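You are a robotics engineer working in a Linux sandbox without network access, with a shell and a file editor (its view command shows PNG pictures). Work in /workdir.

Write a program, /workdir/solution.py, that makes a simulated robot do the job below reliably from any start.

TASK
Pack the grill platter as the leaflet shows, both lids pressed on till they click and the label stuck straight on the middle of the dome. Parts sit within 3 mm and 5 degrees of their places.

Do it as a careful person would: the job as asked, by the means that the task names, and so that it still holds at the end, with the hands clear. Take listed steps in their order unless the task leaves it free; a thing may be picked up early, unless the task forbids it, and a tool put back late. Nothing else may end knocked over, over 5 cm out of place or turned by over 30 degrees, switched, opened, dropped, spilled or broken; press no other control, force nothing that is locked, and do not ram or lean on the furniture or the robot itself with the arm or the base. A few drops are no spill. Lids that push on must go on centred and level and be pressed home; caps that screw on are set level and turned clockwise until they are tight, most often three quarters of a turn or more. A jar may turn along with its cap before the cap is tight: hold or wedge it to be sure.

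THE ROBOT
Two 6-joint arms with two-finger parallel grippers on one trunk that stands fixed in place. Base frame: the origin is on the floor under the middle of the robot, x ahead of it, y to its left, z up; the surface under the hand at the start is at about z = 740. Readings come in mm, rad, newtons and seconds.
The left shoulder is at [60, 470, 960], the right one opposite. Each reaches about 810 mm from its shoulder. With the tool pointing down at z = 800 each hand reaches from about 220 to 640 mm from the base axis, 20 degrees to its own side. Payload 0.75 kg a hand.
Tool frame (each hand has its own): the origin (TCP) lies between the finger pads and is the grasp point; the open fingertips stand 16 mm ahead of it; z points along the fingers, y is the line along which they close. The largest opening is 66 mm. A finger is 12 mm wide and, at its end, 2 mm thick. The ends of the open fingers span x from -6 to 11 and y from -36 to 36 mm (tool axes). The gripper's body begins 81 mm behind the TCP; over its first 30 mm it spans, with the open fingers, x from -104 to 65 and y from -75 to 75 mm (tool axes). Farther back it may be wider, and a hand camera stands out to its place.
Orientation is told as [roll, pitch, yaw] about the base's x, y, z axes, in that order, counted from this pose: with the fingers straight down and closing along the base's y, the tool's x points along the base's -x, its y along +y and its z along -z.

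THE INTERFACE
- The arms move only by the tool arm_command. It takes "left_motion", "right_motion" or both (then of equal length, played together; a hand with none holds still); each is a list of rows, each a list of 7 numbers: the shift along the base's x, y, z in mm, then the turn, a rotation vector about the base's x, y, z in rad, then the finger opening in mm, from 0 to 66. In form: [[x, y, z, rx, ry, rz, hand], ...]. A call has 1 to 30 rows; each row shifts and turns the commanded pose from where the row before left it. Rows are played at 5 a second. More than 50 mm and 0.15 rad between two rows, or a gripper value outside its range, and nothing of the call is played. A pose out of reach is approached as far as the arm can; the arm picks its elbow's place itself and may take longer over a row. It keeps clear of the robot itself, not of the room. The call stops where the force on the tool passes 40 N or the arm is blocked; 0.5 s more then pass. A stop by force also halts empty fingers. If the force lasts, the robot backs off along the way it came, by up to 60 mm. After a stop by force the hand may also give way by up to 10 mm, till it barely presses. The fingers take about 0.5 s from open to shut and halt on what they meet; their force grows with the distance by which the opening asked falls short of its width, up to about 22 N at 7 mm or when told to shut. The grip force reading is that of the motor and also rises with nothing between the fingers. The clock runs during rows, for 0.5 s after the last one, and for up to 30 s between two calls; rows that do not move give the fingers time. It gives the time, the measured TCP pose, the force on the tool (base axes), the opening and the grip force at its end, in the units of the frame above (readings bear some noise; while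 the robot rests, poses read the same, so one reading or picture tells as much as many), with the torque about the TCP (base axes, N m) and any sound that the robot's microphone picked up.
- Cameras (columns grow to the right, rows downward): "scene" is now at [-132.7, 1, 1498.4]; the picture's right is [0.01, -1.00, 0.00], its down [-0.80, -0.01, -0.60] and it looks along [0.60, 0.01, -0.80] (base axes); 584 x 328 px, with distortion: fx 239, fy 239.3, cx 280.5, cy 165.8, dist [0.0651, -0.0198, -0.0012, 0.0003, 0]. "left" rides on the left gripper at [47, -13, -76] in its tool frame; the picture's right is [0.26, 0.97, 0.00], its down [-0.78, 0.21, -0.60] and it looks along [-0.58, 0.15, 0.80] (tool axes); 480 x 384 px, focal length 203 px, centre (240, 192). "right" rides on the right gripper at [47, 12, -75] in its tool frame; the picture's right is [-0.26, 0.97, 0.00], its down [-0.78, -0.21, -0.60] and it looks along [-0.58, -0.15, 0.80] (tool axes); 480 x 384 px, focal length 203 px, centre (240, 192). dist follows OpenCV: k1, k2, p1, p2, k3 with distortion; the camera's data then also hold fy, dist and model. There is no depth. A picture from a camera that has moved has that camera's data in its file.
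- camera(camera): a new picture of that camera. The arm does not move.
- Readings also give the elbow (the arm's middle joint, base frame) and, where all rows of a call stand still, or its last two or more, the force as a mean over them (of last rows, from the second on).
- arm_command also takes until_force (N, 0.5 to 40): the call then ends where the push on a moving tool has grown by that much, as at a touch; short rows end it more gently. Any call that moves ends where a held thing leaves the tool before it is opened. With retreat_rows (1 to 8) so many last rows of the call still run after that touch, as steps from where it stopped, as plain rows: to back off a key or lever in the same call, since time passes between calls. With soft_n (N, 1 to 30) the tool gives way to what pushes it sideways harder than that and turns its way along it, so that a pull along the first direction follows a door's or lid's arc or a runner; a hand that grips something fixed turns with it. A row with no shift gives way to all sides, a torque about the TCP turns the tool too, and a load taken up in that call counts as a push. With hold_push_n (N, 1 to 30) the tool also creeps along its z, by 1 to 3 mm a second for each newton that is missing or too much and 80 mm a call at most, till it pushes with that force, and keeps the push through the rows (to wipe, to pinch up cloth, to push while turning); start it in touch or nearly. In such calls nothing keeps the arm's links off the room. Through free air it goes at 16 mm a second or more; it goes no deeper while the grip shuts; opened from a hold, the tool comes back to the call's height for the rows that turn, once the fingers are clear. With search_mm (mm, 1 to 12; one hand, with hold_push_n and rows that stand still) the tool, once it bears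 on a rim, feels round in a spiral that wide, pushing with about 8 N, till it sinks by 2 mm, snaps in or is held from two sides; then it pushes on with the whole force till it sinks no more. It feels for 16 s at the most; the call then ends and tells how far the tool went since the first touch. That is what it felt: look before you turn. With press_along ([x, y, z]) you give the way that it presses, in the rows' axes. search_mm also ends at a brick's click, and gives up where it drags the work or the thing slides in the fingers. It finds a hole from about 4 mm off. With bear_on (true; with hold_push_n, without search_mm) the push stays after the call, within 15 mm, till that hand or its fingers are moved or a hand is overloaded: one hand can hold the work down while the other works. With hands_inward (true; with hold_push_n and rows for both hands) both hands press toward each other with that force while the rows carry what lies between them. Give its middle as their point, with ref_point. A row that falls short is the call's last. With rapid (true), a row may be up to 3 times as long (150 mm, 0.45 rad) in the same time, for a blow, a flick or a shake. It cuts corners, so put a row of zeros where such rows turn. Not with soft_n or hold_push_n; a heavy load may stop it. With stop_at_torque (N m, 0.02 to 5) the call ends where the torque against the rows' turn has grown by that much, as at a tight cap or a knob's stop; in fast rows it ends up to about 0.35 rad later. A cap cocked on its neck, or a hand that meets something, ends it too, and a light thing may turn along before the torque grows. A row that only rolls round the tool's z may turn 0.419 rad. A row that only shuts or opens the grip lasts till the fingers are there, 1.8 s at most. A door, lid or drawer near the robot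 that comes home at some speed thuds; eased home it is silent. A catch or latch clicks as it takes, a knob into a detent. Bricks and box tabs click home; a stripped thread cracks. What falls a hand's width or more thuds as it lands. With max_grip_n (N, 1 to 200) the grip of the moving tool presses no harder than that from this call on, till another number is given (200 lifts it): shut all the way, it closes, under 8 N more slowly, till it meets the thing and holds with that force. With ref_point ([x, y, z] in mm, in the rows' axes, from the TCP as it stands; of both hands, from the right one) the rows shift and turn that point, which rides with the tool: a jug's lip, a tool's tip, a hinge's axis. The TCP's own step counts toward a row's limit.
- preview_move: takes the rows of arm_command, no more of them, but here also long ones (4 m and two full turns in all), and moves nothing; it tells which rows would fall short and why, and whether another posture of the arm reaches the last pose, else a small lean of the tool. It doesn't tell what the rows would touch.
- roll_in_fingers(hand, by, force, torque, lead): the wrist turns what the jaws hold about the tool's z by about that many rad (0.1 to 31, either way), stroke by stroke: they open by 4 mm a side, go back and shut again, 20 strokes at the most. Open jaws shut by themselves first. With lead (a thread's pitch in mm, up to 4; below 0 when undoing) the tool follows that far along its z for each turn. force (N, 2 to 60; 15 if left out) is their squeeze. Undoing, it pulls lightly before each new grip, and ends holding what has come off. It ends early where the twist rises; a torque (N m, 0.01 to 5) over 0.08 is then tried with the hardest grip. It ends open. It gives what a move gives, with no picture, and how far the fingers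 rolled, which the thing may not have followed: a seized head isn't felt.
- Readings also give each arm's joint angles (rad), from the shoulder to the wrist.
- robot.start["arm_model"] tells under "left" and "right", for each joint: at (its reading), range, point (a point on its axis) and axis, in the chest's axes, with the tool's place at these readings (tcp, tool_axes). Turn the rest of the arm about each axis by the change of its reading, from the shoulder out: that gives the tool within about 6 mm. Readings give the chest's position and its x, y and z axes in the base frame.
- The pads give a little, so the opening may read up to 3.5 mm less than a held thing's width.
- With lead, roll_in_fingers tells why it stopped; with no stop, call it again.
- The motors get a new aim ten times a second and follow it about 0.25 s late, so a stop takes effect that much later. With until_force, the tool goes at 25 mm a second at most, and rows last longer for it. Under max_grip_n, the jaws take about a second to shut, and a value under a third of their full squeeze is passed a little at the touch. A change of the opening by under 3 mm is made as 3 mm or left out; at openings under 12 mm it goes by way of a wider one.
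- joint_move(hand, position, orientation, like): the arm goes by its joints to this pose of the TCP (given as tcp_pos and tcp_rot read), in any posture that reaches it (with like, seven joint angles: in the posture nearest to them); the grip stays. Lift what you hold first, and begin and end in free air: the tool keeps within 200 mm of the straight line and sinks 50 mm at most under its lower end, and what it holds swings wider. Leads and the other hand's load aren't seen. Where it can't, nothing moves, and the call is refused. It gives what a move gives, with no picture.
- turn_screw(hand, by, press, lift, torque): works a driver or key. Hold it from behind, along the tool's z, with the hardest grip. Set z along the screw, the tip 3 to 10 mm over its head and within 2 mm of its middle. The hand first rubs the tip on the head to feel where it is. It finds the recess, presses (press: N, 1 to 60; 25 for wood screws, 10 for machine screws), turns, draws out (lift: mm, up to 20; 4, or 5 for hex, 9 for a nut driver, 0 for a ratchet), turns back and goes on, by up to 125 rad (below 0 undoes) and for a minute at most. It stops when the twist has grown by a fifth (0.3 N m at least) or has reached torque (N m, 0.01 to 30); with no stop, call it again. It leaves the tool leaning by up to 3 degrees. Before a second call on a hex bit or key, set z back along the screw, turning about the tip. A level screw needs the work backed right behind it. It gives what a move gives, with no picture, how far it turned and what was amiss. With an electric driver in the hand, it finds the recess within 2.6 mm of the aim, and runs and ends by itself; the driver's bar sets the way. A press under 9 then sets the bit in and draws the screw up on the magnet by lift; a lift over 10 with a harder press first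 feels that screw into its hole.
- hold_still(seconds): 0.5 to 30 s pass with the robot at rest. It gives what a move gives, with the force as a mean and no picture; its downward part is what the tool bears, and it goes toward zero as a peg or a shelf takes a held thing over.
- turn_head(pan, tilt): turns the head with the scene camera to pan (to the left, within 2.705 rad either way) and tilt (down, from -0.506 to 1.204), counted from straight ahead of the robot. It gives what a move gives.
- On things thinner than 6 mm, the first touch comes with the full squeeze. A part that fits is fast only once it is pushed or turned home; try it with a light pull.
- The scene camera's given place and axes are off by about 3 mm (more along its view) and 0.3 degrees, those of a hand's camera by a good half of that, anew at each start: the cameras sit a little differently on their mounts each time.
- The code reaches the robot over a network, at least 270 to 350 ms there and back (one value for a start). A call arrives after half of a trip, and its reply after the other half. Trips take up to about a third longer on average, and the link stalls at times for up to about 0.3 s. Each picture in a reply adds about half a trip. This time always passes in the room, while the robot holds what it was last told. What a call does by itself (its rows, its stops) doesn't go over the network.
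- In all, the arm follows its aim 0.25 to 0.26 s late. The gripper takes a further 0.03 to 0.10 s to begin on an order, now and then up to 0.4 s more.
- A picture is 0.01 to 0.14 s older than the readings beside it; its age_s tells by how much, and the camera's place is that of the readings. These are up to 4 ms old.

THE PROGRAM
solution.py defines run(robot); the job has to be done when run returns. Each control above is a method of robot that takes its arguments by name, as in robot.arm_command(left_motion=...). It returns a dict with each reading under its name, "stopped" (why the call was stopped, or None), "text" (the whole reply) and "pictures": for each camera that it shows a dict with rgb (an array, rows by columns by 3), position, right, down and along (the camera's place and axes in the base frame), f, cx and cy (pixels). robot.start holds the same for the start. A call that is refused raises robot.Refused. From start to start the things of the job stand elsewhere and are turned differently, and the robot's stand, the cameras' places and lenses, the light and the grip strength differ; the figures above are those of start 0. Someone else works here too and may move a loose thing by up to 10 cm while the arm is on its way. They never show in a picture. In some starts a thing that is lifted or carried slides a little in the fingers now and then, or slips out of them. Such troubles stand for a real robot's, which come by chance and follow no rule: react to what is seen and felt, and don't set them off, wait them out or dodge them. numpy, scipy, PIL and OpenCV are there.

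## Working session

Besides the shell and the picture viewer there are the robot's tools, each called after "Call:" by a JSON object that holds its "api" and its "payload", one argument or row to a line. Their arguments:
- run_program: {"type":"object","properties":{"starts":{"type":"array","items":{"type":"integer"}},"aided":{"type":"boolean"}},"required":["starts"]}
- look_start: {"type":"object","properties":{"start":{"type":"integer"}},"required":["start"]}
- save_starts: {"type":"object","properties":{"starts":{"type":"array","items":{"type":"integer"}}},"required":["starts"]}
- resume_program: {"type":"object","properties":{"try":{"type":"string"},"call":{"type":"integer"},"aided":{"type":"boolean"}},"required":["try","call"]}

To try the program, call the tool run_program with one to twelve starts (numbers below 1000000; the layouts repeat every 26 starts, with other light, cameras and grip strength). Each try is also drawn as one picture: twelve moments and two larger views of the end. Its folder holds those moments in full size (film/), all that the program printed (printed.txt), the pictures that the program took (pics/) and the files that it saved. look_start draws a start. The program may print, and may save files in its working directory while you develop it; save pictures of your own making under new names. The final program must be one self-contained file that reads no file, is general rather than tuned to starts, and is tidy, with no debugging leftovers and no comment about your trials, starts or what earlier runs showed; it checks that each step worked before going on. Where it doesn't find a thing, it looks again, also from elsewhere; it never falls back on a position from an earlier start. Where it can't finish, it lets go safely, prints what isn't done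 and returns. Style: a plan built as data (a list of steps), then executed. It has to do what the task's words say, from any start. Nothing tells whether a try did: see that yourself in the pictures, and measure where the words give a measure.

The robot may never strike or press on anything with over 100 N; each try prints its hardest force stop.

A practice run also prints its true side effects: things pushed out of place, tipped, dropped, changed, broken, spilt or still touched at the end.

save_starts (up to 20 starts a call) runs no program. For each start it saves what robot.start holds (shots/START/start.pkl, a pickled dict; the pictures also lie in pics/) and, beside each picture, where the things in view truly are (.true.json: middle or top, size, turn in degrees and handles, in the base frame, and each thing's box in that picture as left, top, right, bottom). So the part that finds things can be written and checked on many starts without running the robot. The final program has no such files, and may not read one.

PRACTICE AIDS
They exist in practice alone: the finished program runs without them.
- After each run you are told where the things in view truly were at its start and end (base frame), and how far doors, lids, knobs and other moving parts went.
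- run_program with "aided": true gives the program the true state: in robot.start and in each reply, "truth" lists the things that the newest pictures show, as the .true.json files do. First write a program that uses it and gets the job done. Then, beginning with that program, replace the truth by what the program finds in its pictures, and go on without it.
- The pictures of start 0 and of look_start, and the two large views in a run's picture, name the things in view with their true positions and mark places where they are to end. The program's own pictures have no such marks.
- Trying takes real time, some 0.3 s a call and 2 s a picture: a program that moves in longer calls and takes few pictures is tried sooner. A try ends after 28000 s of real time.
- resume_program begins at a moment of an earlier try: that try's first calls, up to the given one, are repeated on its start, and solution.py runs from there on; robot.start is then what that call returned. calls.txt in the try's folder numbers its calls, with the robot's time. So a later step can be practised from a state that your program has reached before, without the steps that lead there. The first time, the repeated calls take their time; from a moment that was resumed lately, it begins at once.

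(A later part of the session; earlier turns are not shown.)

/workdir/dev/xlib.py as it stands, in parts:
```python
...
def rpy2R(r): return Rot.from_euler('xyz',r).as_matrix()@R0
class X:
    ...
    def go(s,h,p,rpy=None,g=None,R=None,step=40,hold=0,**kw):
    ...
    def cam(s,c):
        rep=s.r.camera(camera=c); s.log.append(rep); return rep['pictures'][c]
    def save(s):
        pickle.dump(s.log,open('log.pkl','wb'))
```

Call:
{"api": "run_program", "payload": {
  "starts": [0],
  "aided": true
}}

```text
start 0: the program ran to its end; ended at 24 s after 20 calls; force stops 0; side effects: none; picture: runs/004_start0/film.png
truly, at the start (base frame, mm): platter tray middle [523.0, 217.0, 753.0], turned -88.0 degrees; plain patty middle [299.0, -54.0, 757.0], turned -88.0 degrees; cheese-topped patty middle [389.0, -51.0, 758.0], turned -88.0 degrees; plain patty middle [302.0, -139.0, 757.0], turned -88.0 degrees; cheese-topped patty middle [392.0, -136.0, 758.0], turned -88.0 degrees; plain patty middle [305.0, -224.0, 757.0], turned -88.0 degrees; cheese-topped patty middle [394.0, -221.0, 758.0], turned -88.0 degrees; beef sausage middle [282.0, 247.0, 759.0], turned -94.0 degrees; beef sausage middle [273.0, 107.0, 759.0], turned -94.0 degrees; beef sausage middle [331.0, 244.0, 759.0], turned -94.0 degrees; beef sausage middle [323.0, 104.0, 759.0], turned -94.0 degrees; butter cup middle [517.0, -30.0, 756.0], turned -73.0 degrees; platter label middle [540.0, -171.0, 815.0], turned -73.0 degrees; cup lid middle [606.0, -3.0, 745.0], turned -76.0 degrees; clear dome lid middle [491.0, 563.0, 771.0], turned 1.0 degrees; sausage board middle [302.0, 176.0, 744.0], turned -94.0 degrees
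truly, at the end (base frame, mm): platter tray middle [523.0, 217.0, 753.0], turned -88.0 degrees; plain patty middle [299.0, -54.0, 757.0], turned -88.0 degrees; cheese-topped patty middle [389.0, -51.0, 758.0], turned -88.0 degrees; plain patty middle [302.0, -139.0, 757.0], turned -88.0 degrees; cheese-topped patty middle [392.0, -136.0, 758.0], turned -88.0 degrees; plain patty middle [305.0, -224.0, 757.0], turned -88.0 degrees; cheese-topped patty middle [394.0, -221.0, 758.0], turned -88.0 degrees; beef sausage middle [282.0, 247.0, 759.0], turned -94.0 degrees; beef sausage middle [273.0, 107.0, 759.0], turned -94.0 degrees; beef sausage middle [331.0, 244.0, 759.0], turned -94.0 degrees; beef sausage middle [323.0, 104.0, 759.0], turned -94.0 degrees; butter cup middle [517.0, -30.0, 756.0], turned -73.0 degrees; platter label middle [540.0, -171.0, 815.0], turned -73.0 degrees; cup lid middle [606.0, -3.0, 745.0], turned -76.0 degrees; clear dome lid middle [491.0, 563.0, 771.0], turned 1.0 degrees; patty board middle [347.0, -137.0, 744.0], turned -88.0 degrees
ion', 'chest axes', 'head pan, tilt', 'truth', 'pictures'])
taken dict_keys(['stopped', 'text', 'taken', 'truth', 'pictures'])
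 left t 3.5 cmd [560. 290. 980.] pos [555.5, 288.2, 981.3] rot [-0.007, -0.354, -0.099] F [-7.8, 3.1, -2.8] gap 66.0 gf 0.0 stop None []
 left t 5.7 cmd [560. 140. 980.] pos [558.1, 142.5, 978.0] rot [-0.007, -0.351, -0.101] F [-9.2, 6.9, -2.6] gap 66.0 gf 0.0 stop None []
 left t 7.9 cmd [600. 290. 960.] pos [597.3, 287.3, 942.9] rot [-0.003, -0.178, -0.197] F [6.8, -3.7, -0.4] gap 66.0 gf 0.0 stop None []
 left t 10.0 cmd [600. 140. 960.] pos [599.4, 182.1, 956.1] rot [-0.009, -0.193, -0.202] F [-4.5, 2.1, -0.4] gap 66.0 gf 0.1 stop None []
 left t 12.5 cmd [560. 270. 880.] pos [558.3, 310.5, 863.2] rot [-0.003, -0.263, -0.208] F [7.5, -3.4, -1.2] gap 66.0 gf 0.0 stop None []
 left t 14.5 cmd [560. 160. 880.] pos [554.3, 206.6, 881.0] rot [-0.009, -0.294, -0.206] F [-6.8, 4.4, -0.2] gap 66.0 gf 0.1 stop None []
 left t 16.7 cmd [450. 215. 950.] pos [452.5, 257.0, 940.4] rot [0.004, 0.012, -0.004] F [5.7, -3.2, 0.1] gap 66.0 gf 0.1 stop None []
 left t 19.7 cmd [ 300.  450. 1050.] pos [303.2, 493.0, 1052.1] rot [-0.014, 0.002, 0.002] F [5.0, 0.8, 1.8] gap 66.0 gf 0.1 stop None []
 right t 21.9 cmd [ 300. -400. 1050.] pos [303.5, -397.6, 1050.6] rot [0.005, 0.002, 0.002] F [4.8, 1.2, 1.5] gap 66.0 gf 0.1 stop None []
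t: 23.5
left_tcp_pos: [301.8, 494.0, 1051.9]
left_tcp_rot: [-0.014, 0.005, 0.003]
left_contact_force: [4.8, 0.6, 0.2]
left_moment: [0.07, -0.13, 0.01]
left_finger_gap: 66.0
left_gripper_force: 0.1
left_joint angles: [-0.112, -0.379, 0.0, 1.979, 0.014, 1.548, -0.108]
left_elbow: [5.2, 464.1, 1260.8]
right_tcp_pos: [302.7, -399.2, 1050.7]
right_tcp_rot: [0.007, 0.002, -0.002]
right_contact_force: [4.7, 1.8, 1.9]
right_moment: [-0.01, -0.08, -0.01]
right_finger_gap: 66.0
right_gripper_force: 0.0
right_joint angles: [0.279, -0.349, 0.0, 1.96, 0.009, 1.532, 0.279]
right_elbow: [15.1, -482.9, 1261.9]
chest position: [0.2, -0.0, 959.9]
chest axes: [[1.0, 0.0, 0.0], [0.0, 1.0, 0.0], [0.0, 0.0, 1.0]]
head pan, tilt: [0.199, 0.85] dict_keys(['stopped', 'text', 't', 'left_tcp_pos', 'left_tcp_rot', 'left_contact_force', 'left_moment', 'left_finger_gap', 'left_gripper_force', 'left_joint angles', 'left_elbow', 'right_tcp_pos', 'right_tcp_rot', 'right_contact_force', 'right_moment', 'right_finger_gap', 'right_gripper_force', 'right_joint angles', 'right_elbow', 'chest position', 'chest axes', 'head pan, tilt', 'truth', 'pictures'])
```

```bash
cd /workdir; ls -R runs/004_start0; head -c 2500 runs/004_start0/printed.txt; cat runs/004_start0/calls.txt | cut -c1-200
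```

```text
runs/004_start0:
calls.txt
film
film.png
log.pkl
pics
printed.txt
solution.py

runs/004_start0/film:
00_0s.png
01_0s.png
02_6s.png
03_6s.png
04_12s.png
05_12s.png
06_20s.png
07_20s.png
08_24s.png
09_24s.png
10_24s.png
11_24s.png

runs/004_start0/pics:
000_left.json
000_left.png
000_right.json
000_right.png
000_scene.json
000_scene.png
002_left.json
002_left.png
004_left.json
004_left.png
007_left.json
007_left.png
009_left.json
009_left.png
011_left.json
011_left.png
014_left.json
014_left.png
016_left.json
016_left.png
018_left.json
018_left.png
023_scene.json
023_scene.png
 left t 1.5 cmd [ 480.  215. 1000.] pos [480.4, 210.8, 991.2] rot [0.014, -0.475, -0.009] F [5.3, -4.7, 1.4] gap 66.0 gf 0.0 stop None []
t: 1.5
left_tcp_pos: [480.4, 210.8, 991.2]
left_tcp_rot: [0.014, -0.475, -0.009]
left_contact_force: [5.3, -4.7, 1.4]
left_moment: [0.07, 0.13, 0.07]
left_finger_gap: 66.0
left_gripper_force: 0.0
left_joint angles: [0.67, 0.236, 0.0, 1.566, -0.356, 0.993, 0.808]
left_elbow: [160.0, 389.9, 1238.1]
right_tcp_pos: [325.0, -139.9, 1010.2]
right_tcp_rot: [-0.01, 0.009, 0.002]
right_contact_force: [0.8, 0.6, 0.5]
right_moment: [-0.07, 0.11, -0.03]
right_finger_gap: 66.0
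right_gripper_force: 0.1
right_joint angles: [0.894, 0.234, 0.0, 1.431, 0.0, 1.491, 0.892]
right_elbow: [140.0, -371.0, 1238.0]
left joints allow a turn about the tool's z of: [3.84, -2.269]
chest position: [0.2, -0.0, 959.9]
chest axes: [[1.0, 0.0, 0.0], [0.0, 1.0, 0.0], [0.0, 0.0, 1.0]]
head pan, tilt: [0.014, 0.922]
dict_keys(['stopped', 'text', 't', 'left_tcp_pos', 'left_tcp_rot', 'left_contact_force', 'left_moment', 'left_finger_gap', 'left_gripper_force', 'left_joint angles', 'left_elbow', 'right_tcp_pos', 'right_tcp_rot', 'right_contact_force', 'right_moment', 'right_finger_gap', 'right_gripper_force', 'right_joint angles', 'right_elbow', "left joints allow a turn about the tool's z of", 'chest position', 'chest axes', 'head pan, tilt', 'truth', 'pictures'])
taken dict_keys(['stopped', 'text', 'taken', 'truth', 'pictures'])
 left t 3.5 cmd [560. 290. 980.] pos [555.5, 288.2, 981.3] rot [-0.007, -0.354, -0.099] F [-7.8, 3.1, -2.8] gap 66.0 gf 0.0 stop None []
 left t 5.7 cmd [560. 140. 980.] pos [558.1, 142.5, 978.0] rot [-0.007, -0.351, -0.101] F [-9.2, 6.9, -2.6] gap 66.0 gf 0.0 stop None []
 left t 7.9 cmd [600. 290. 960.] pos [597.3, 287.3, 942.9] rot [-0.003, -0.178, -0.197] F [6.8, -3.7, -0.4] gap 66.0 gf 0.0 stop None []
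 left t 10.0 cmd [600. 140. 960.] pos [599.4, 182.1, 956.1] rot [-0.009, -0.193, -0.202] F [-4.5, 2.1, -0.4] gap 66.0 gf 0.1 stop None []
 left t 12.5 cmd [560. 270. 880.] pos [558.3, 310.5, 863.2] rot [-0.003, -0.263, -0.208] F [7.5, -3.4, -1.2] gap 66.0 gf 0.0 stop None []
 left t 14.5 cmd [560. 160. 880.] pos [554.3, 206.6, 881.0] rot [-0.009, -0.294, -0.206] F [-6.8, 4.4, -0.2] gap 66.0 gf 0.1 stop None []
 left t 16.7 cmd [450. 215. 950.] pos [452.5, 257.0, 940.4] rot [0.004, 0.012, -0.004] F [5.7, -3.2, 0.1] gap 66.0 gf 0.1 stop None []
 left t 19.7 cmd [ 300.  450. 1050.] pos [303.2, 493.0, 1052.1] rot [-0.014, 0.002, 0.002]1 1.5 s arm_command
2 1.8 s camera
3 3.5 s arm_command
4 3.9 s camera
5 5.7 s arm_command
6 6.1 s camera
7 7.9 s arm_command
8 8.3 s camera
9 10.0 s arm_command
10 10.3 s camera
11 12.5 s arm_command
12 12.8 s camera
13 14.5 s arm_command
14 14.8 s camera
15 16.7 s arm_command
16 17.1 s camera
17 19.7 s arm_command
18 21.9 s arm_command
19 23.5 s turn_head
20 23.9 s camera
```

View /workdir/runs/004_start0/film.png

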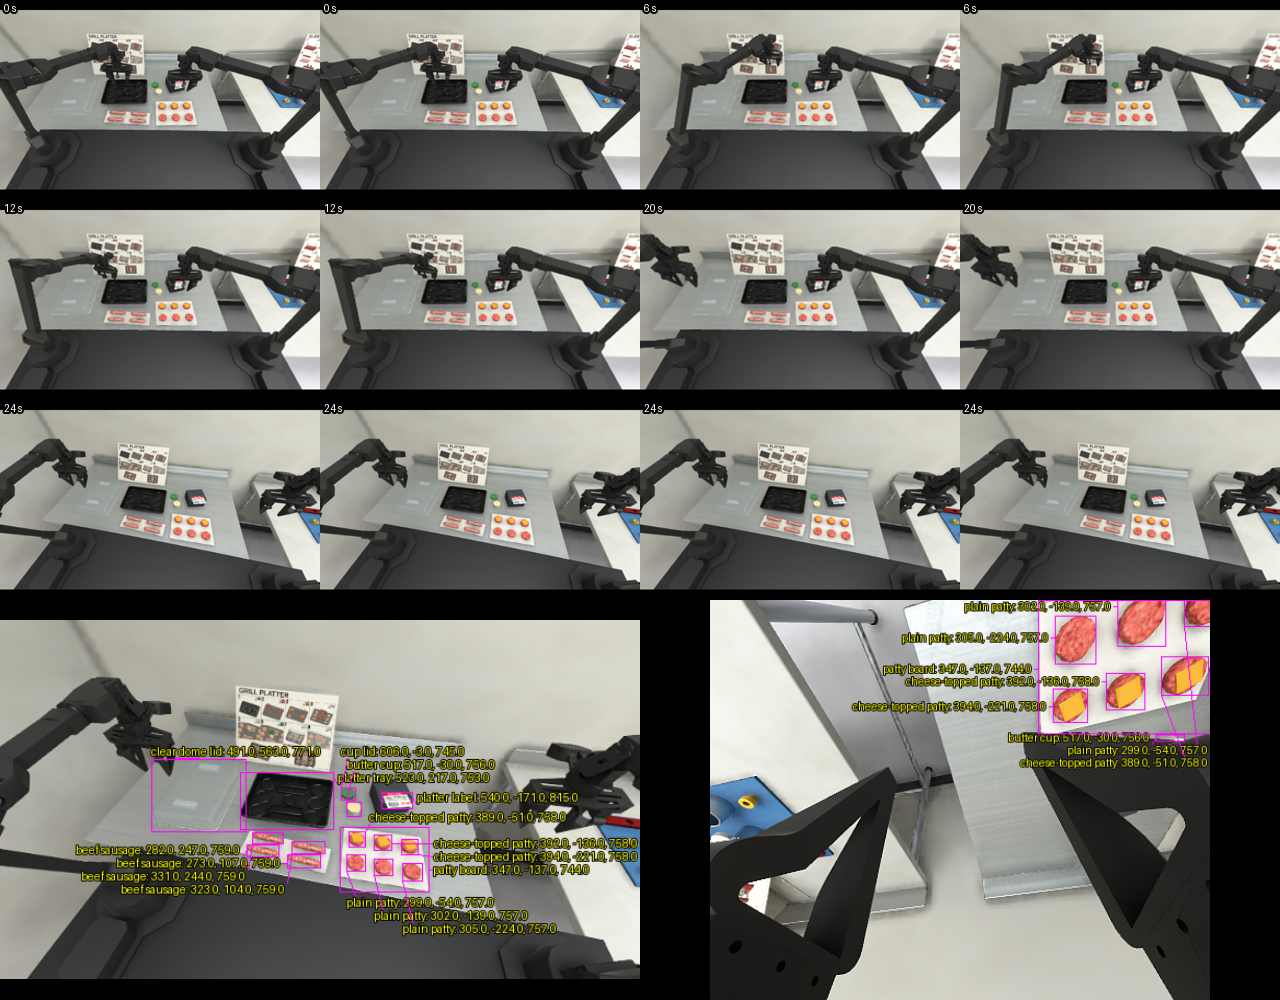

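```bash
cd /workdir; cat > dev/mont.py <<'E'
import sys,cv2,numpy as np
# mont.py out cols scale rot files...
out,cols,sc,rot=sys.argv[1],int(sys.argv[2]),float(sys.argv[3]),int(sys.argv[4])
ims=[]
for f in sys.argv[5:]:
    i=cv2.imread(f)
    if rot: i=i[::-1,::-1].copy()
    i=cv2.resize(i,None,fx=sc,fy=sc,interpolation=cv2.INTER_CUBIC if sc>1 else cv2.INTER_AREA)
    cv2.putText(i,f.split('/')[-1][:-4],(3,14),0,0.5,(0,255,255),1)
    ims.append(i)
H=max(i.shape[0] for i in ims);W=max(i.shape[1] for i in ims)
ims=[cv2.copyMakeBorder(i,0,H-i.shape[0],0,W-i.shape[1],0) for i in ims]
while len(ims)%cols: ims.append(ims[0]*0)
cv2.imwrite(out,np.vstack([np.hstack(ims[r:r+cols]) for r in range(0,len(ims),cols)]))
E
python3 dev/mont.py pics/m.png 4 1 1 runs/004_start0/pics/0{02,04,07,09,11,14,16,18}_left.png
```

```text
(no output)
```

View /workdir/pics/m.png

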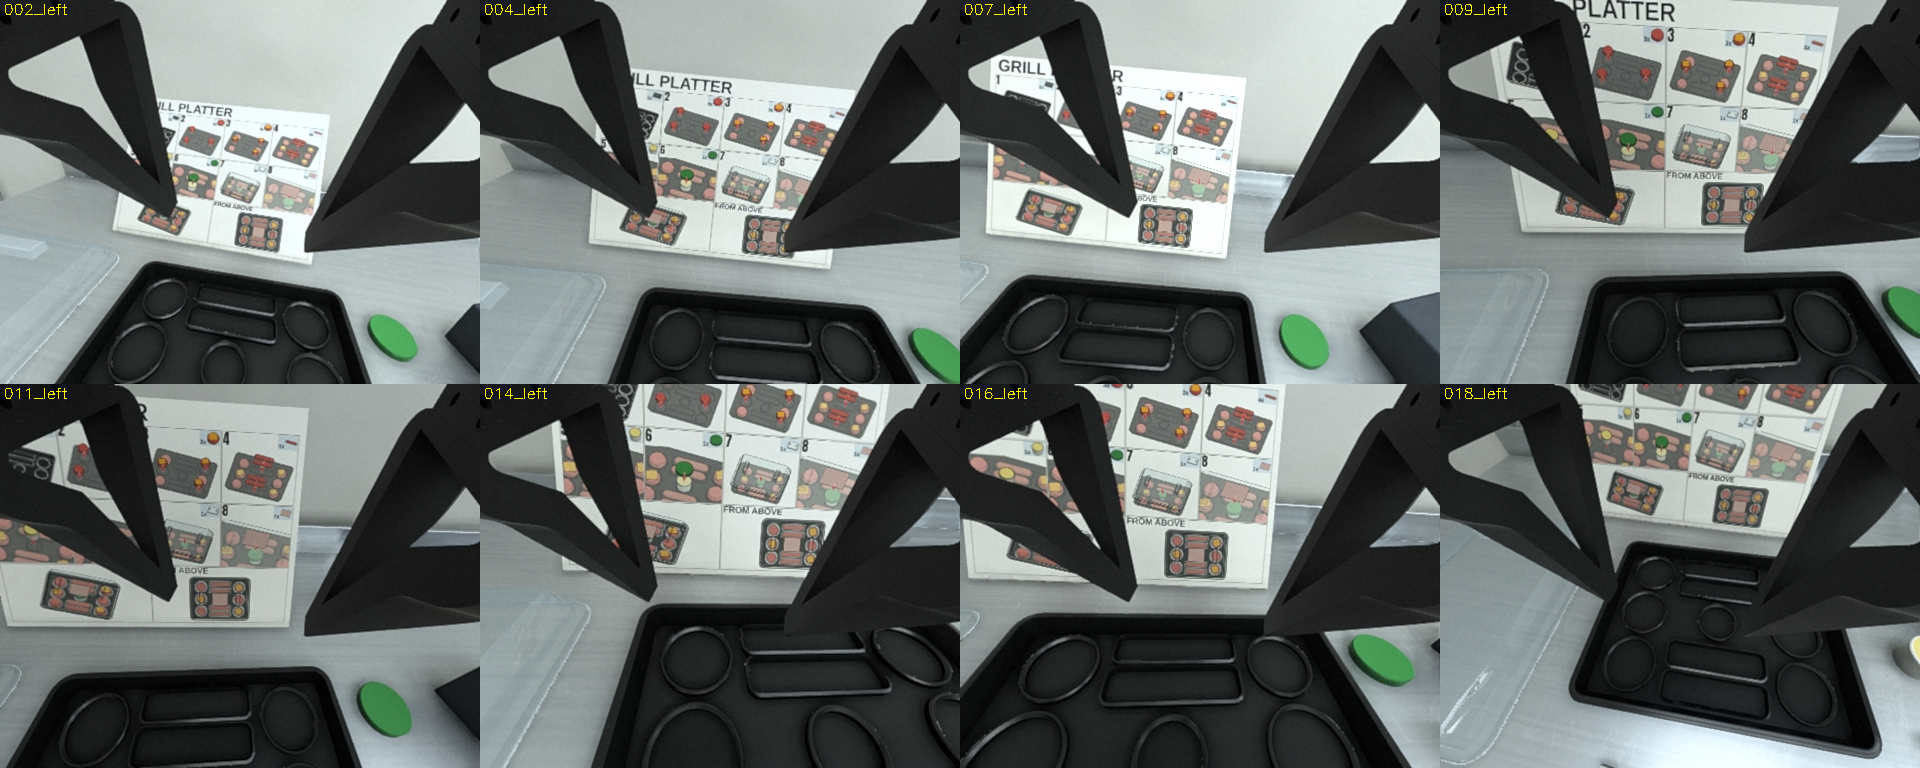

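```bash
cd /workdir; cat > dev/t.py <<'E'
import pickle,numpy as np
L=pickle.load(open('runs/004_start0/log.pkl','rb'))
def ray(p,u,v):
    d=np.array(p['right'])*(u-p['cx'])/p['f']+np.array(p['down'])*(v-p['cy'])/p['f']+p['along'];return np.array(p['position']),d/np.linalg.norm(d)
def tri(rs):
    A=sum(np.eye(3)-np.outer(d,d) for o,d in rs);b=sum((np.eye(3)-np.outer(d,d))@o for o,d in rs);return np.linalg.solve(A,b)
s=L[0]['pictures']['scene']
for u,v in((168,118),(263,119)):
    o,d=ray(s,u,v);print(o+d*(740-o[2])/d[2])
P=[l['pictures']['left'] for l in L[1:] if 'left' in l['pictures']]
f=lambda p,u,v:ray(p,479-u,383-v)
print(tri([ray(s,262,45),f(P[0],330,114),f(P[2],1246-960,77),f(P[4],308,408-384)]))
print(tri([ray(s,263,119),f(P[0],311,263),f(P[2],1227-960,257),f(P[4],290,628-384)]))
print(L[2]['text'], L[2]['taken'])
print(L[2]['truth'])
E
python3 dev/t.py
```

```text
[716.6874522  540.17430699 740.        ]
[715.617299    93.94721623 740.        ]
[1061.50028604  154.16936201  915.48139815]
[767.26624948 164.74510157 641.99310798]Traceback (most recent call last):
  File "/workdir/dev/t.py", line 14, in <module>
    print(L[2]['text'], L[2]['taken'])
                        ~~~~^^^^^^^^^
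KeyError: 'taken'
```

```bash
cd /workdir; cat >> dev/t.py <<'E'
E
sed -i 's/f(P\[0\],330,114),f(P\[2\],1246-960,77),f(P\[4\]/f(P[1],1246-960,77),f(P[3]/; s/f(P\[0\],311,263),f(P\[2\],1227-960,257),f(P\[4\]/f(P[1],1227-960,257),f(P[3]/; s/L\[2\]/L[3]/g' dev/t.py; python3 dev/t.py
```

```text
[716.6874522  540.17430699 740.        ]
[715.617299    93.94721623 740.        ]
[ 892.33095706  103.75072928 1003.11457519]
[728.98312976  93.24580342 733.05689901]
taken 
[{'name': 'platter tray', 'centre': [523.0, 217.0, 753.0], 'size': [320.0, 240.0, 26.0], 'yaw': -88.0, 'tilt': 0, 'foot_top_z': [740.0, 766.0]}, {'name': 'plain patty', 'centre': [299.0, -54.0, 757.0], 'size': [52.0, 52.0, 18.0], 'yaw': -88.0, 'tilt': 0, 'foot_top_z': [748.0, 766.0]}, {'name': 'cheese-topped patty', 'centre': [389.0, -51.0, 758.0], 'size': [52.0, 52.0, 20.0], 'yaw': -88.0, 'tilt': 0, 'foot_top_z': [748.0, 768.0]}, {'name': 'plain patty', 'centre': [302.0, -139.0, 757.0], 'size': [52.0, 52.0, 18.0], 'yaw': -88.0, 'tilt': 0, 'foot_top_z': [748.0, 766.0]}, {'name': 'cheese-topped patty', 'centre': [392.0, -136.0, 758.0], 'size': [52.0, 52.0, 20.0], 'yaw': -88.0, 'tilt': 0, 'foot_top_z': [748.0, 768.0]}, {'name': 'plain patty', 'centre': [305.0, -224.0, 757.0], 'size': [52.0, 52.0, 18.0], 'yaw': -88.0, 'tilt': 0, 'foot_top_z': [748.0, 766.0]}, {'name': 'cheese-topped patty', 'centre': [394.0, -221.0, 758.0], 'size': [52.0, 52.0, 20.0], 'yaw': -88.0, 'tilt': 0, 'foot_top_z': [748.0, 768.0]}, {'name': 'beef sausage', 'centre': [282.0, 247.0, 759.0], 'size': [110.0, 24.0, 23.0], 'yaw': -94.0, 'tilt': 0, 'foot_top_z': [748.0, 771.0]}, {'name': 'beef sausage', 'centre': [273.0, 107.0, 759.0], 'size': [110.0, 24.0, 23.0], 'yaw': -94.0, 'tilt': 0, 'foot_top_z': [748.0, 771.0]}, {'name': 'beef sausage', 'centre':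 [331.0, 244.0, 759.0], 'size': [110.0, 24.0, 23.0], 'yaw': -94.0, 'tilt': 0, 'foot_top_z': [748.0, 771.0]}, {'name': 'beef sausage', 'centre': [323.0, 104.0, 759.0], 'size': [110.0, 24.0, 23.0], 'yaw': -94.0, 'tilt': 0, 'foot_top_z': [748.0, 771.0]}, {'name': 'butter cup', 'centre': [517.0, -30.0, 756.0], 'size': [49.0, 49.0, 32.0], 'yaw': -73.0, 'tilt': 0, 'foot_top_z': [740.0, 772.0]}, {'name': 'platter label', 'centre': [540.0, -171.0, 815.0], 'size': [85.0, 70.0, 0.0], 'yaw': -73.0, 'tilt': 0, 'foot_top_z': [815.0, 816.0]}, {'name': 'cup lid', 'centre': [606.0, -3.0, 745.0], 'size': [56.0, 56.0, 11.0], 'yaw': -76.0, 'tilt': 0, 'foot_top_z': [740.0, 751.0]}, {'name': 'clear dome lid', 'centre': [491.0, 563.0, 771.0], 'size': [330.0, 250.0, 62.0], 'yaw': 1.0, 'tilt': 0, 'foot_top_z': [740.0, 802.0]}, {'name': 'patty board', 'centre': [347.0, -137.0, 744.0], 'size': [260.0, 190.0, 8.0], 'yaw': -88.0, 'tilt': 0, 'foot_top_z': [740.0, 748.0]}]
```

```bash
cd /workdir; cat > dev/e2.py <<'E'
def run(robot):
    x=X(robot)
    try:
        b=np.array([722,0,740.]);up=np.array([0.54,0,0.84])
        for y,s,pitch,yaw,d in ((205,55,-0.8,-0.45,140),(430,55,-0.7,-0.27,140),(485,140,-0.6,-0.27,150),(372,140,-0.6,-0.3,150),(261,140,-0.8,-0.45,150),(150,140,-0.9,-0.6,160),(150,235,-1.0,-0.6,190),(261,235,-1.0,-0.5,160),(372,235,-0.9,-0.3,155),(485,235,-0.9,-0.27,155)):
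            P=b+up*s+[0,y,0]
            R=rpy2R([0,pitch,yaw])
            a=R@np.array([-0.58,0.15,0.80]); dn=R@np.array([-0.78,0.21,-0.6])
            v=a-0.18*dn; v/=np.linalg.norm(v)
            C=P-d*v; T=C-R@np.array([47,-13,-76.])
            x.go('left',T+[0,0,6],R=R); x.cam('left')
            x.cmd['left']=(x.cmd['left'][0],x.cmd['left'][1])
        x.go('left',[500,400,1000],[0,0,0])
    finally: x.save()
E
cat dev/xlib.py dev/e2.py > solution.py
```

```text
(no output)
```

Call:
{"api": "run_program", "payload": {
  "starts": [0]
}}

```text
start 0: the program ran to its end; ended at 24 s after 21 calls; force stops 0; side effects: none; picture: runs/005_start0/film.png
truly, at the start (base frame, mm): platter tray middle [523.0, 217.0, 753.0], turned -88.0 degrees; plain patty middle [299.0, -54.0, 757.0], turned -88.0 degrees; cheese-topped patty middle [389.0, -51.0, 758.0], turned -88.0 degrees; plain patty middle [302.0, -139.0, 757.0], turned -88.0 degrees; cheese-topped patty middle [392.0, -136.0, 758.0], turned -88.0 degrees; plain patty middle [305.0, -224.0, 757.0], turned -88.0 degrees; cheese-topped patty middle [394.0, -221.0, 758.0], turned -88.0 degrees; beef sausage middle [282.0, 247.0, 759.0], turned -94.0 degrees; beef sausage middle [273.0, 107.0, 759.0], turned -94.0 degrees; beef sausage middle [331.0, 244.0, 759.0], turned -94.0 degrees; beef sausage middle [323.0, 104.0, 759.0], turned -94.0 degrees; butter cup middle [517.0, -30.0, 756.0], turned -73.0 degrees; platter label middle [540.0, -171.0, 815.0], turned -73.0 degrees; cup lid middle [606.0, -3.0, 745.0], turned -76.0 degrees; clear dome lid middle [491.0, 563.0, 771.0], turned 1.0 degrees; sausage board middle [302.0, 176.0, 744.0], turned -94.0 degrees
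truly, at the end (base frame, mm): platter tray middle [523.0, 217.0, 753.0], turned -88.0 degrees; plain patty middle [299.0, -54.0, 757.0], turned -88.0 degrees; cheese-topped patty middle [389.0, -51.0, 758.0], turned -88.0 degrees; plain patty middle [302.0, -139.0, 757.0], turned -88.0 degrees; cheese-topped patty middle [392.0, -136.0, 758.0], turned -88.0 degrees; plain patty middle [305.0, -224.0, 757.0], turned -88.0 degrees; cheese-topped patty middle [394.0, -221.0, 758.0], turned -88.0 degrees; beef sausage middle [282.0, 247.0, 759.0], turned -94.0 degrees; beef sausage middle [273.0, 107.0, 759.0], turned -94.0 degrees; beef sausage middle [331.0, 244.0, 759.0], turned -94.0 degrees; beef sausage middle [323.0, 104.0, 759.0], turned -94.0 degrees; butter cup middle [517.0, -30.0, 756.0], turned -73.0 degrees; platter label middle [540.0, -171.0, 815.0], turned -73.0 degrees; cup lid middle [606.0, -3.0, 745.0], turned -76.0 degrees; clear dome lid middle [491.0, 563.0, 771.0], turned 1.0 degrees; patty board middle [347.0, -137.0, 744.0], turned -88.0 degrees
 left t 2.5 cmd [710.3 222.3 816.7] pos [701.5, 219.1, 817.0] rot [-0.017, -0.782, -0.454] F [-9.0, 2.8, 2.2] gap 66.0 gf 0.0 stop None []
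 left t 5.1 cmd [710.4 438.9 821.1] pos [701.1, 437.9, 794.9] rot [-0.031, -0.665, -0.26] F [2.4, 0.4, -3.8] gap 66.0 gf 0.0 stop None []
 left t 7.0 cmd [750.7 494.3 901.5] pos [747.2, 491.7, 897.9] rot [-0.026, -0.595, -0.269] F [-13.2, -0.8, -0.4] gap 66.0 gf 0.0 stop None []
 left t 9.1 cmd [751.  382.7 901.5] pos [745.5, 383.5, 891.6] rot [-0.024, -0.586, -0.297] F [-11.1, -0.6, -1.6] gap 66.0 gf 0.0 stop None []
 left t 11.1 cmd [747.2 281.4 891.3] pos [744.0, 282.0, 860.2] rot [-0.024, -0.755, -0.44] F [12.6, -3.0, -1.7] gap 66.0 gf 0.1 stop None []
 left t 13.1 cmd [740.1 183.6 887.9] pos [739.9, 183.6, 880.7] rot [-0.023, -0.888, -0.588] F [-12.5, 2.8, 0.7] gap 66.0 gf 0.0 stop None []
 left t 15.1 cmd [763.4 198.8 964.5] pos [761.4, 196.0, 960.1] rot [-0.021, -0.988, -0.595] F [-10.7, 3.2, 0.0] gap 66.0 gf 0.1 stop None []
 left t 17.1 cmd [786.5 289.7 960.9] pos [785.6, 288.4, 927.3] rot [-0.045, -0.956, -0.477] F [12.6, -1.1, -1.0] gap 66.0 gf 0.1 stop None []
 left t 19.1 cmd [788.8 386.3 966.6] pos [787.1, 382.8, 930.0] rot [-0.037, -0.85, -0.288] F [-1.8, 0.7, -3.2] gap 66.0 gf 0.1 stop None []
 left t 21.1 cmd [788.4 497.4 966.6] pos [787.3, 496.4, 940.8] rot [-0.035, -0.864, -0.253] F [-6.5, 0.3, -1.7] gap 66.0 gf 0.0 stop None []
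 left t 24.1 cmd [ 500.  400. 1000.] pos [504.9, 401.5, 989.3] rot [-0.012, 0.014, 0.0] F [7.6, -1.3, 1.1] gap 66.0 gf 0.0 stop None []
```

```bash
cd /workdir; ls runs/005_start0/pics/*left.png; python3 - <<'E'
import cv2,glob,numpy as np
fs=sorted(glob.glob('runs/005_start0/pics/*left.png'))[1:]
ims=[cv2.resize(cv2.imread(f)[::-1,::-1][120:384,100:400],None,fx=1.6,fy=1.6,interpolation=cv2.INTER_CUBIC) for f in fs]
o=[9,8,7,6,2,3,4,5,1,0]
ims=[ims[i] for i in o]+[ims[0]*0]*2
cv2.imwrite('pics/m.png',np.vstack([np.hstack(ims[r:r+4]) for r in (0,4,8)]))
E
```

```text
runs/005_start0/pics/000_left.png
runs/005_start0/pics/002_left.png
runs/005_start0/pics/005_left.png
runs/005_start0/pics/007_left.png
runs/005_start0/pics/009_left.png
runs/005_start0/pics/012_left.png
runs/005_start0/pics/014_left.png
runs/005_start0/pics/016_left.png
runs/005_start0/pics/019_left.png
runs/005_start0/pics/021_left.png
runs/005_start0/pics/023_left.png
```

View /workdir/pics/m.png

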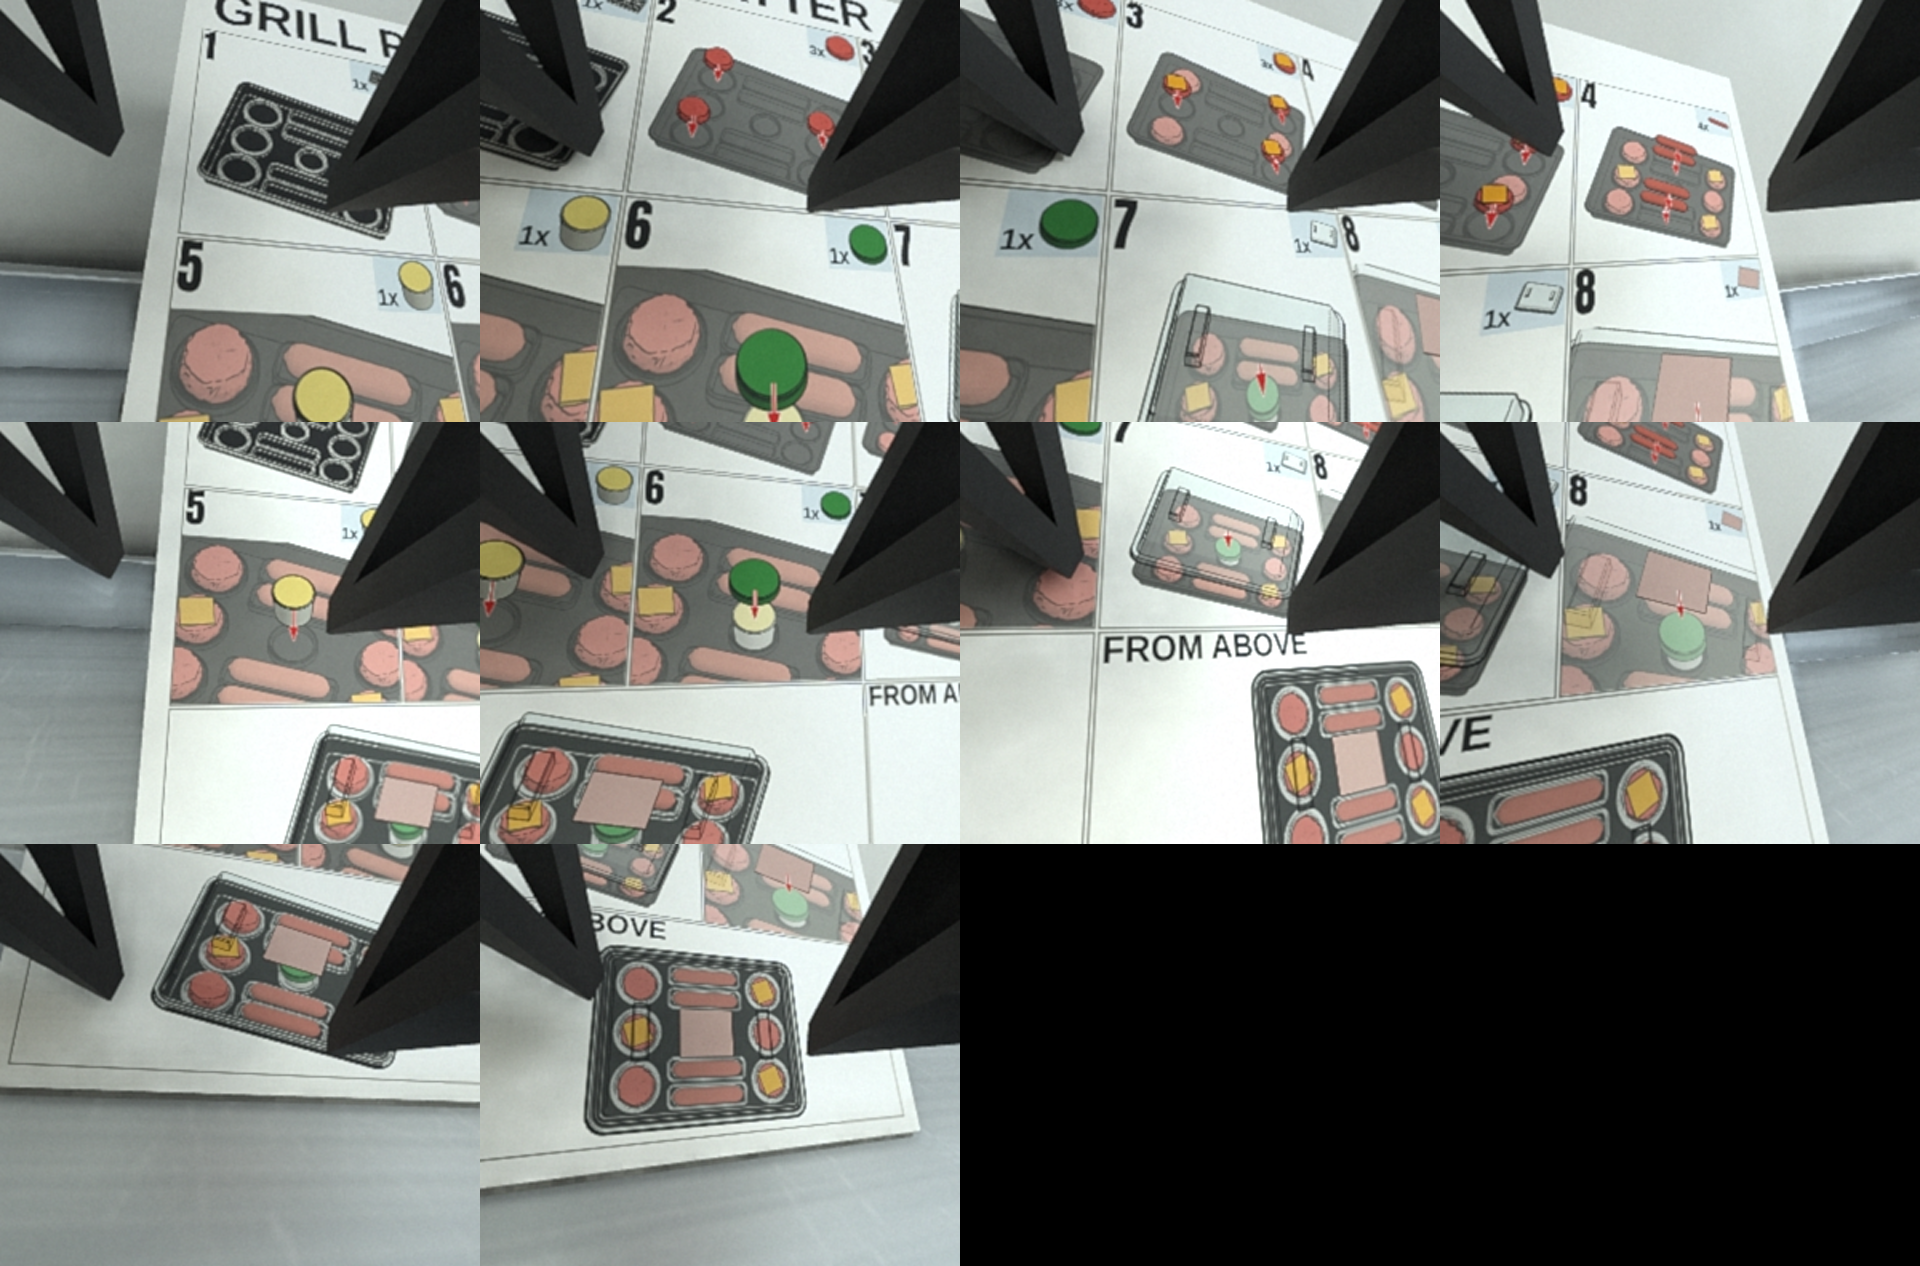

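```bash
cd /workdir; cat > dev/kin.py <<'E'
import numpy as np, math
from scipy.spatial.transform import Rotation as Rot
def rx(a): c,s=math.cos(a),math.sin(a); return np.array([[1,0,0],[0,c,-s],[0,s,c]])
def ry(a): c,s=math.cos(a),math.sin(a); return np.array([[c,0,s],[0,1,0],[-s,0,c]])
def rz(a): c,s=math.cos(a),math.sin(a); return np.array([[c,-s,0],[s,c,0],[0,0,1]])
SIDE={'left':1,'right':-1}
L1,A1,L2,L3=305.94,0.1974,300.,200.
def q6(a): return np.array([a[0],a[1],a[3],a[4],a[5],a[6]],float)
def fk(h,q,full=False):
    s=SIDE[h]; S=np.array([60,470*s,960.])
    A=rz(-s*q[0]); B=A@ry(q[1]); E=S+B@np.array([L1*math.sin(A1),0,L1*math.cos(A1)])
    C=B@ry(q[2]-math.pi/2); W=E+C[:,0]*L2
    D=C@rx(-s*q[3]); F=D@ry(q[4]); G=F@rx(-s*q[5]); T=W+G[:,0]*L3
    R=G@ry(math.pi/2)
    if full: return T,R,[S,S,E,W,W,W],[np.array([0,0,-s*1.]),A[:,1],A[:,1],-s*C[:,0],D[:,1],-s*F[:,0]]
    return T,R
def jac(h,q):
    T,R,P,Ax=fk(h,q,True)
    return np.array([np.r_[np.cross(a,T-p),a] for p,a in zip(P,Ax)]).T
def ik(h,T,R,near=None):
    s=SIDE[h]; S=np.array([60,470*s,960.]); W=np.array(T)-R[:,2]*L3-S
    az=math.atan2(W[1],W[0]); r=math.hypot(W[0],W[1]); d=math.hypot(r,W[2])
    if d>L1+L2-0.01: return None
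    a=math.acos((L1*L1+d*d-L2*L2)/(2*L1*d)); b=math.acos((L2*L2+d*d-L1*L1)/(2*L2*d)); el=math.atan2(W[2],r)
    q1=math.pi/2-(el+a)-A1; fp=b-el; q2=fp+math.pi/2-q1
    M=(rz(az)@ry(fp)).T@R@ry(-math.pi/2)
    best=None
    for sg in (1,-1):
        p=sg*math.acos(np.clip(M[0,0],-1,1)); u=math.atan2(sg*M[1,0],-sg*M[2,0]); v=math.atan2(sg*M[0,1],sg*M[0,2])
        q=np.array([-s*az,q1,q2,-s*u,p,-s*v])
        if near is None: return q
        if best is None or np.abs(q-near).sum()<np.abs(best-near).sum(): best=q
    return best
E
cat > dev/t.py <<'E'
import pickle,sys; sys.path.insert(0,'dev')
from kin import *; from xlib import rpy2R
np.set_printoptions(precision=4,suppress=True,linewidth=150)
L=pickle.load(open('runs/005_start0/log.pkl','rb'))+pickle.load(open('runs/004_start0/log.pkl','rb'))[-3:]
for l in L:
    if 't' not in l: continue
    for h in (['left','right'] if l is L[0] or l is L[-2] else ['left']):
        q=q6(l[h+'_joint angles']);T,R=fk(h,q);Rr=rpy2R(l[h+'_tcp_rot'])
        print(h,np.round(T-l[h+'_tcp_pos'],1),Rot.from_matrix(R@Rr.T).as_rotvec(),ik(h,l[h+'_tcp_pos'],Rr,q)-q)
E
python3 dev/t.py
cat > dev/e3.py <<'E'
def look(x,h,P,d,pitch,yaw,roll=0,off=0.35):
    s=1 if h=='left' else -1
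    R=rpy2R([roll,pitch,yaw])
    a=R@np.array([-0.58,0.15*s,0.80]); dn=R@np.array([-0.78,0.21*s,-0.6])
    v=a-off*dn; v/=np.linalg.norm(v)
    T=np.array(P)-d*v-R@np.array([47,-13*s,-76.])
    x.go(h,T+[0,0,6],R=R); x.cam(h)
def run(robot):
    x=X(robot)
    try:
        print(robot.preview_move(left_motion=[[0,0,0,0,0,0,66]]))
        print(robot.preview_move(left_motion=[[400,0,0,0,0,0,66]])['text'])
        Lb=[540,-171,815]
        look(x,'right',Lb,170,0,0.3)
        look(x,'right',Lb,170,-0.6,0.3)
        look(x,'right',Lb,190,-1.1,0.3,off=0.2)
        look(x,'right',Lb,190,-0.9,1.5,off=0.2)
        look(x,'right',Lb,170,0,1.7)
        x.go('right',[420,-200,950],[0,-0.4,0.8])
        look(x,'right',[517,-30,760],170,-0.4,0.8)
        look(x,'right',[560,-15,760],170,-0.9,0.9,off=0.2)
        look(x,'right',[392,-136,760],150,0,0.3)
        x.go('right',[300,-300,1000],[0,0,0])
        look(x,'left',[523,217,745],330,0.1,0,off=0.45)
        look(x,'left',[523,217,745],200,0.0,0,off=0.45)
        look(x,'left',[450,300,745],130,0.0,0,off=0.3)
        look(x,'left',[450,217,745],170,-0.7,0,off=0.3)
        look(x,'left',[330,240,760],150,0,0,off=0.3)
        x.go('left',[400,400,950],[0,0,0])
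        look(x,'left',[491,563,790],330,0.1,0,off=0.45)
        look(x,'left',[385,563,800],160,0,0,off=0.3)
        look(x,'left',[385,563,800],190,-0.7,0,off=0.3)
        look(x,'left',[385,563,800],190,-0.7,0.9,off=0.3)
        x.go('left',[400,400,950],[0,0,0])
    finally: x.save()
E
cat dev/xlib.py dev/e3.py > solution.py
```

```text
left [ 0.4 -0.9  0.2] [-0.0019  0.0009  0.    ] [-0.     -0.0025  0.0042 -0.0021 -0.0013  0.0003]
right [ 0.4  0.2 -0.5] [-0.0012  0.     -0.    ] [ 0.     -0.0022  0.0015  0.0007 -0.0003 -0.0001]
left [-0.  -0.4 -1.2] [ 0.0008  0.0031 -0.0016] [-0.0002 -0.0036  0.0047 -0.0003 -0.0045  0.0007]
left [ 0.4 -0.6 -0.4] [ 0.0008  0.0013 -0.003 ] [-0.0007 -0.0025  0.0044  0.0021 -0.0035 -0.0003]
left [ 0.1 -0.6 -1.2] [ 0.0001  0.001  -0.0001] [-0.001  -0.0019  0.0001  0.0005  0.0011 -0.0007]
left [ 0.6 -0.9 -1.1] [-0.0004  0.0006 -0.0019] [-0.0009 -0.0071  0.0101 -0.0006 -0.0038  0.0004]
left [ 0.2 -0.6 -0.6] [-0.0005 -0.0004 -0.0005] [-0.0007 -0.0024  0.0025 -0.0005  0.0004  0.0001]
left [ 0.2 -0.4 -0.5] [ 0.0016 -0.0002 -0.0007] [-0.0008 -0.0031  0.0049  0.0033 -0.0019 -0.0021]
left [ 0.2 -0.6 -0.4] [ 0.0011 -0.0005 -0.0013] [-0.0007 -0.0061  0.0108  0.0025 -0.0045 -0.0018]
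left [ 0.2 -0.5 -0.9] [ 0.0007 -0.0009 -0.0002] [-0.0008 -0.0019  0.0005  0.0003  0.0023  0.0007]
left [ 0.4 -0.9 -0.3] [-0.     -0.0002 -0.0017] [-0.0011 -0.0042  0.0072  0.0002 -0.0029 -0.0003]
left [ 0.4  0.1 -0.6] [ 0.0003 -0.0003 -0.0004] [ 0.0002 -0.0033  0.0044 -0.     -0.0009  0.0004]
left [-0.2 -0.6 -0.1] [-0.0018  0.0016 -0.0023] [-0.0004 -0.0007  0.0006 -0.002  -0.0012  0.0021]
left [ 0.4  0.3 -0.3] [ 0.0015  0.0021 -0.0017] [-0.0005 -0.0029  0.0013  0.0017 -0.0004  0.0011]
left [ 0.3 -0.  -0.4] [-0.0008  0.0019 -0.0007] [ 0.0002 -0.0022  0.0004 -0.0006 -0.0001  0.0009]
right [ 0.1  0.2 -0.1] [0.0013 0.0013 0.0007] [ 0.0008 -0.0011  0.0006 -0.0016 -0.0004  0.0016]
```

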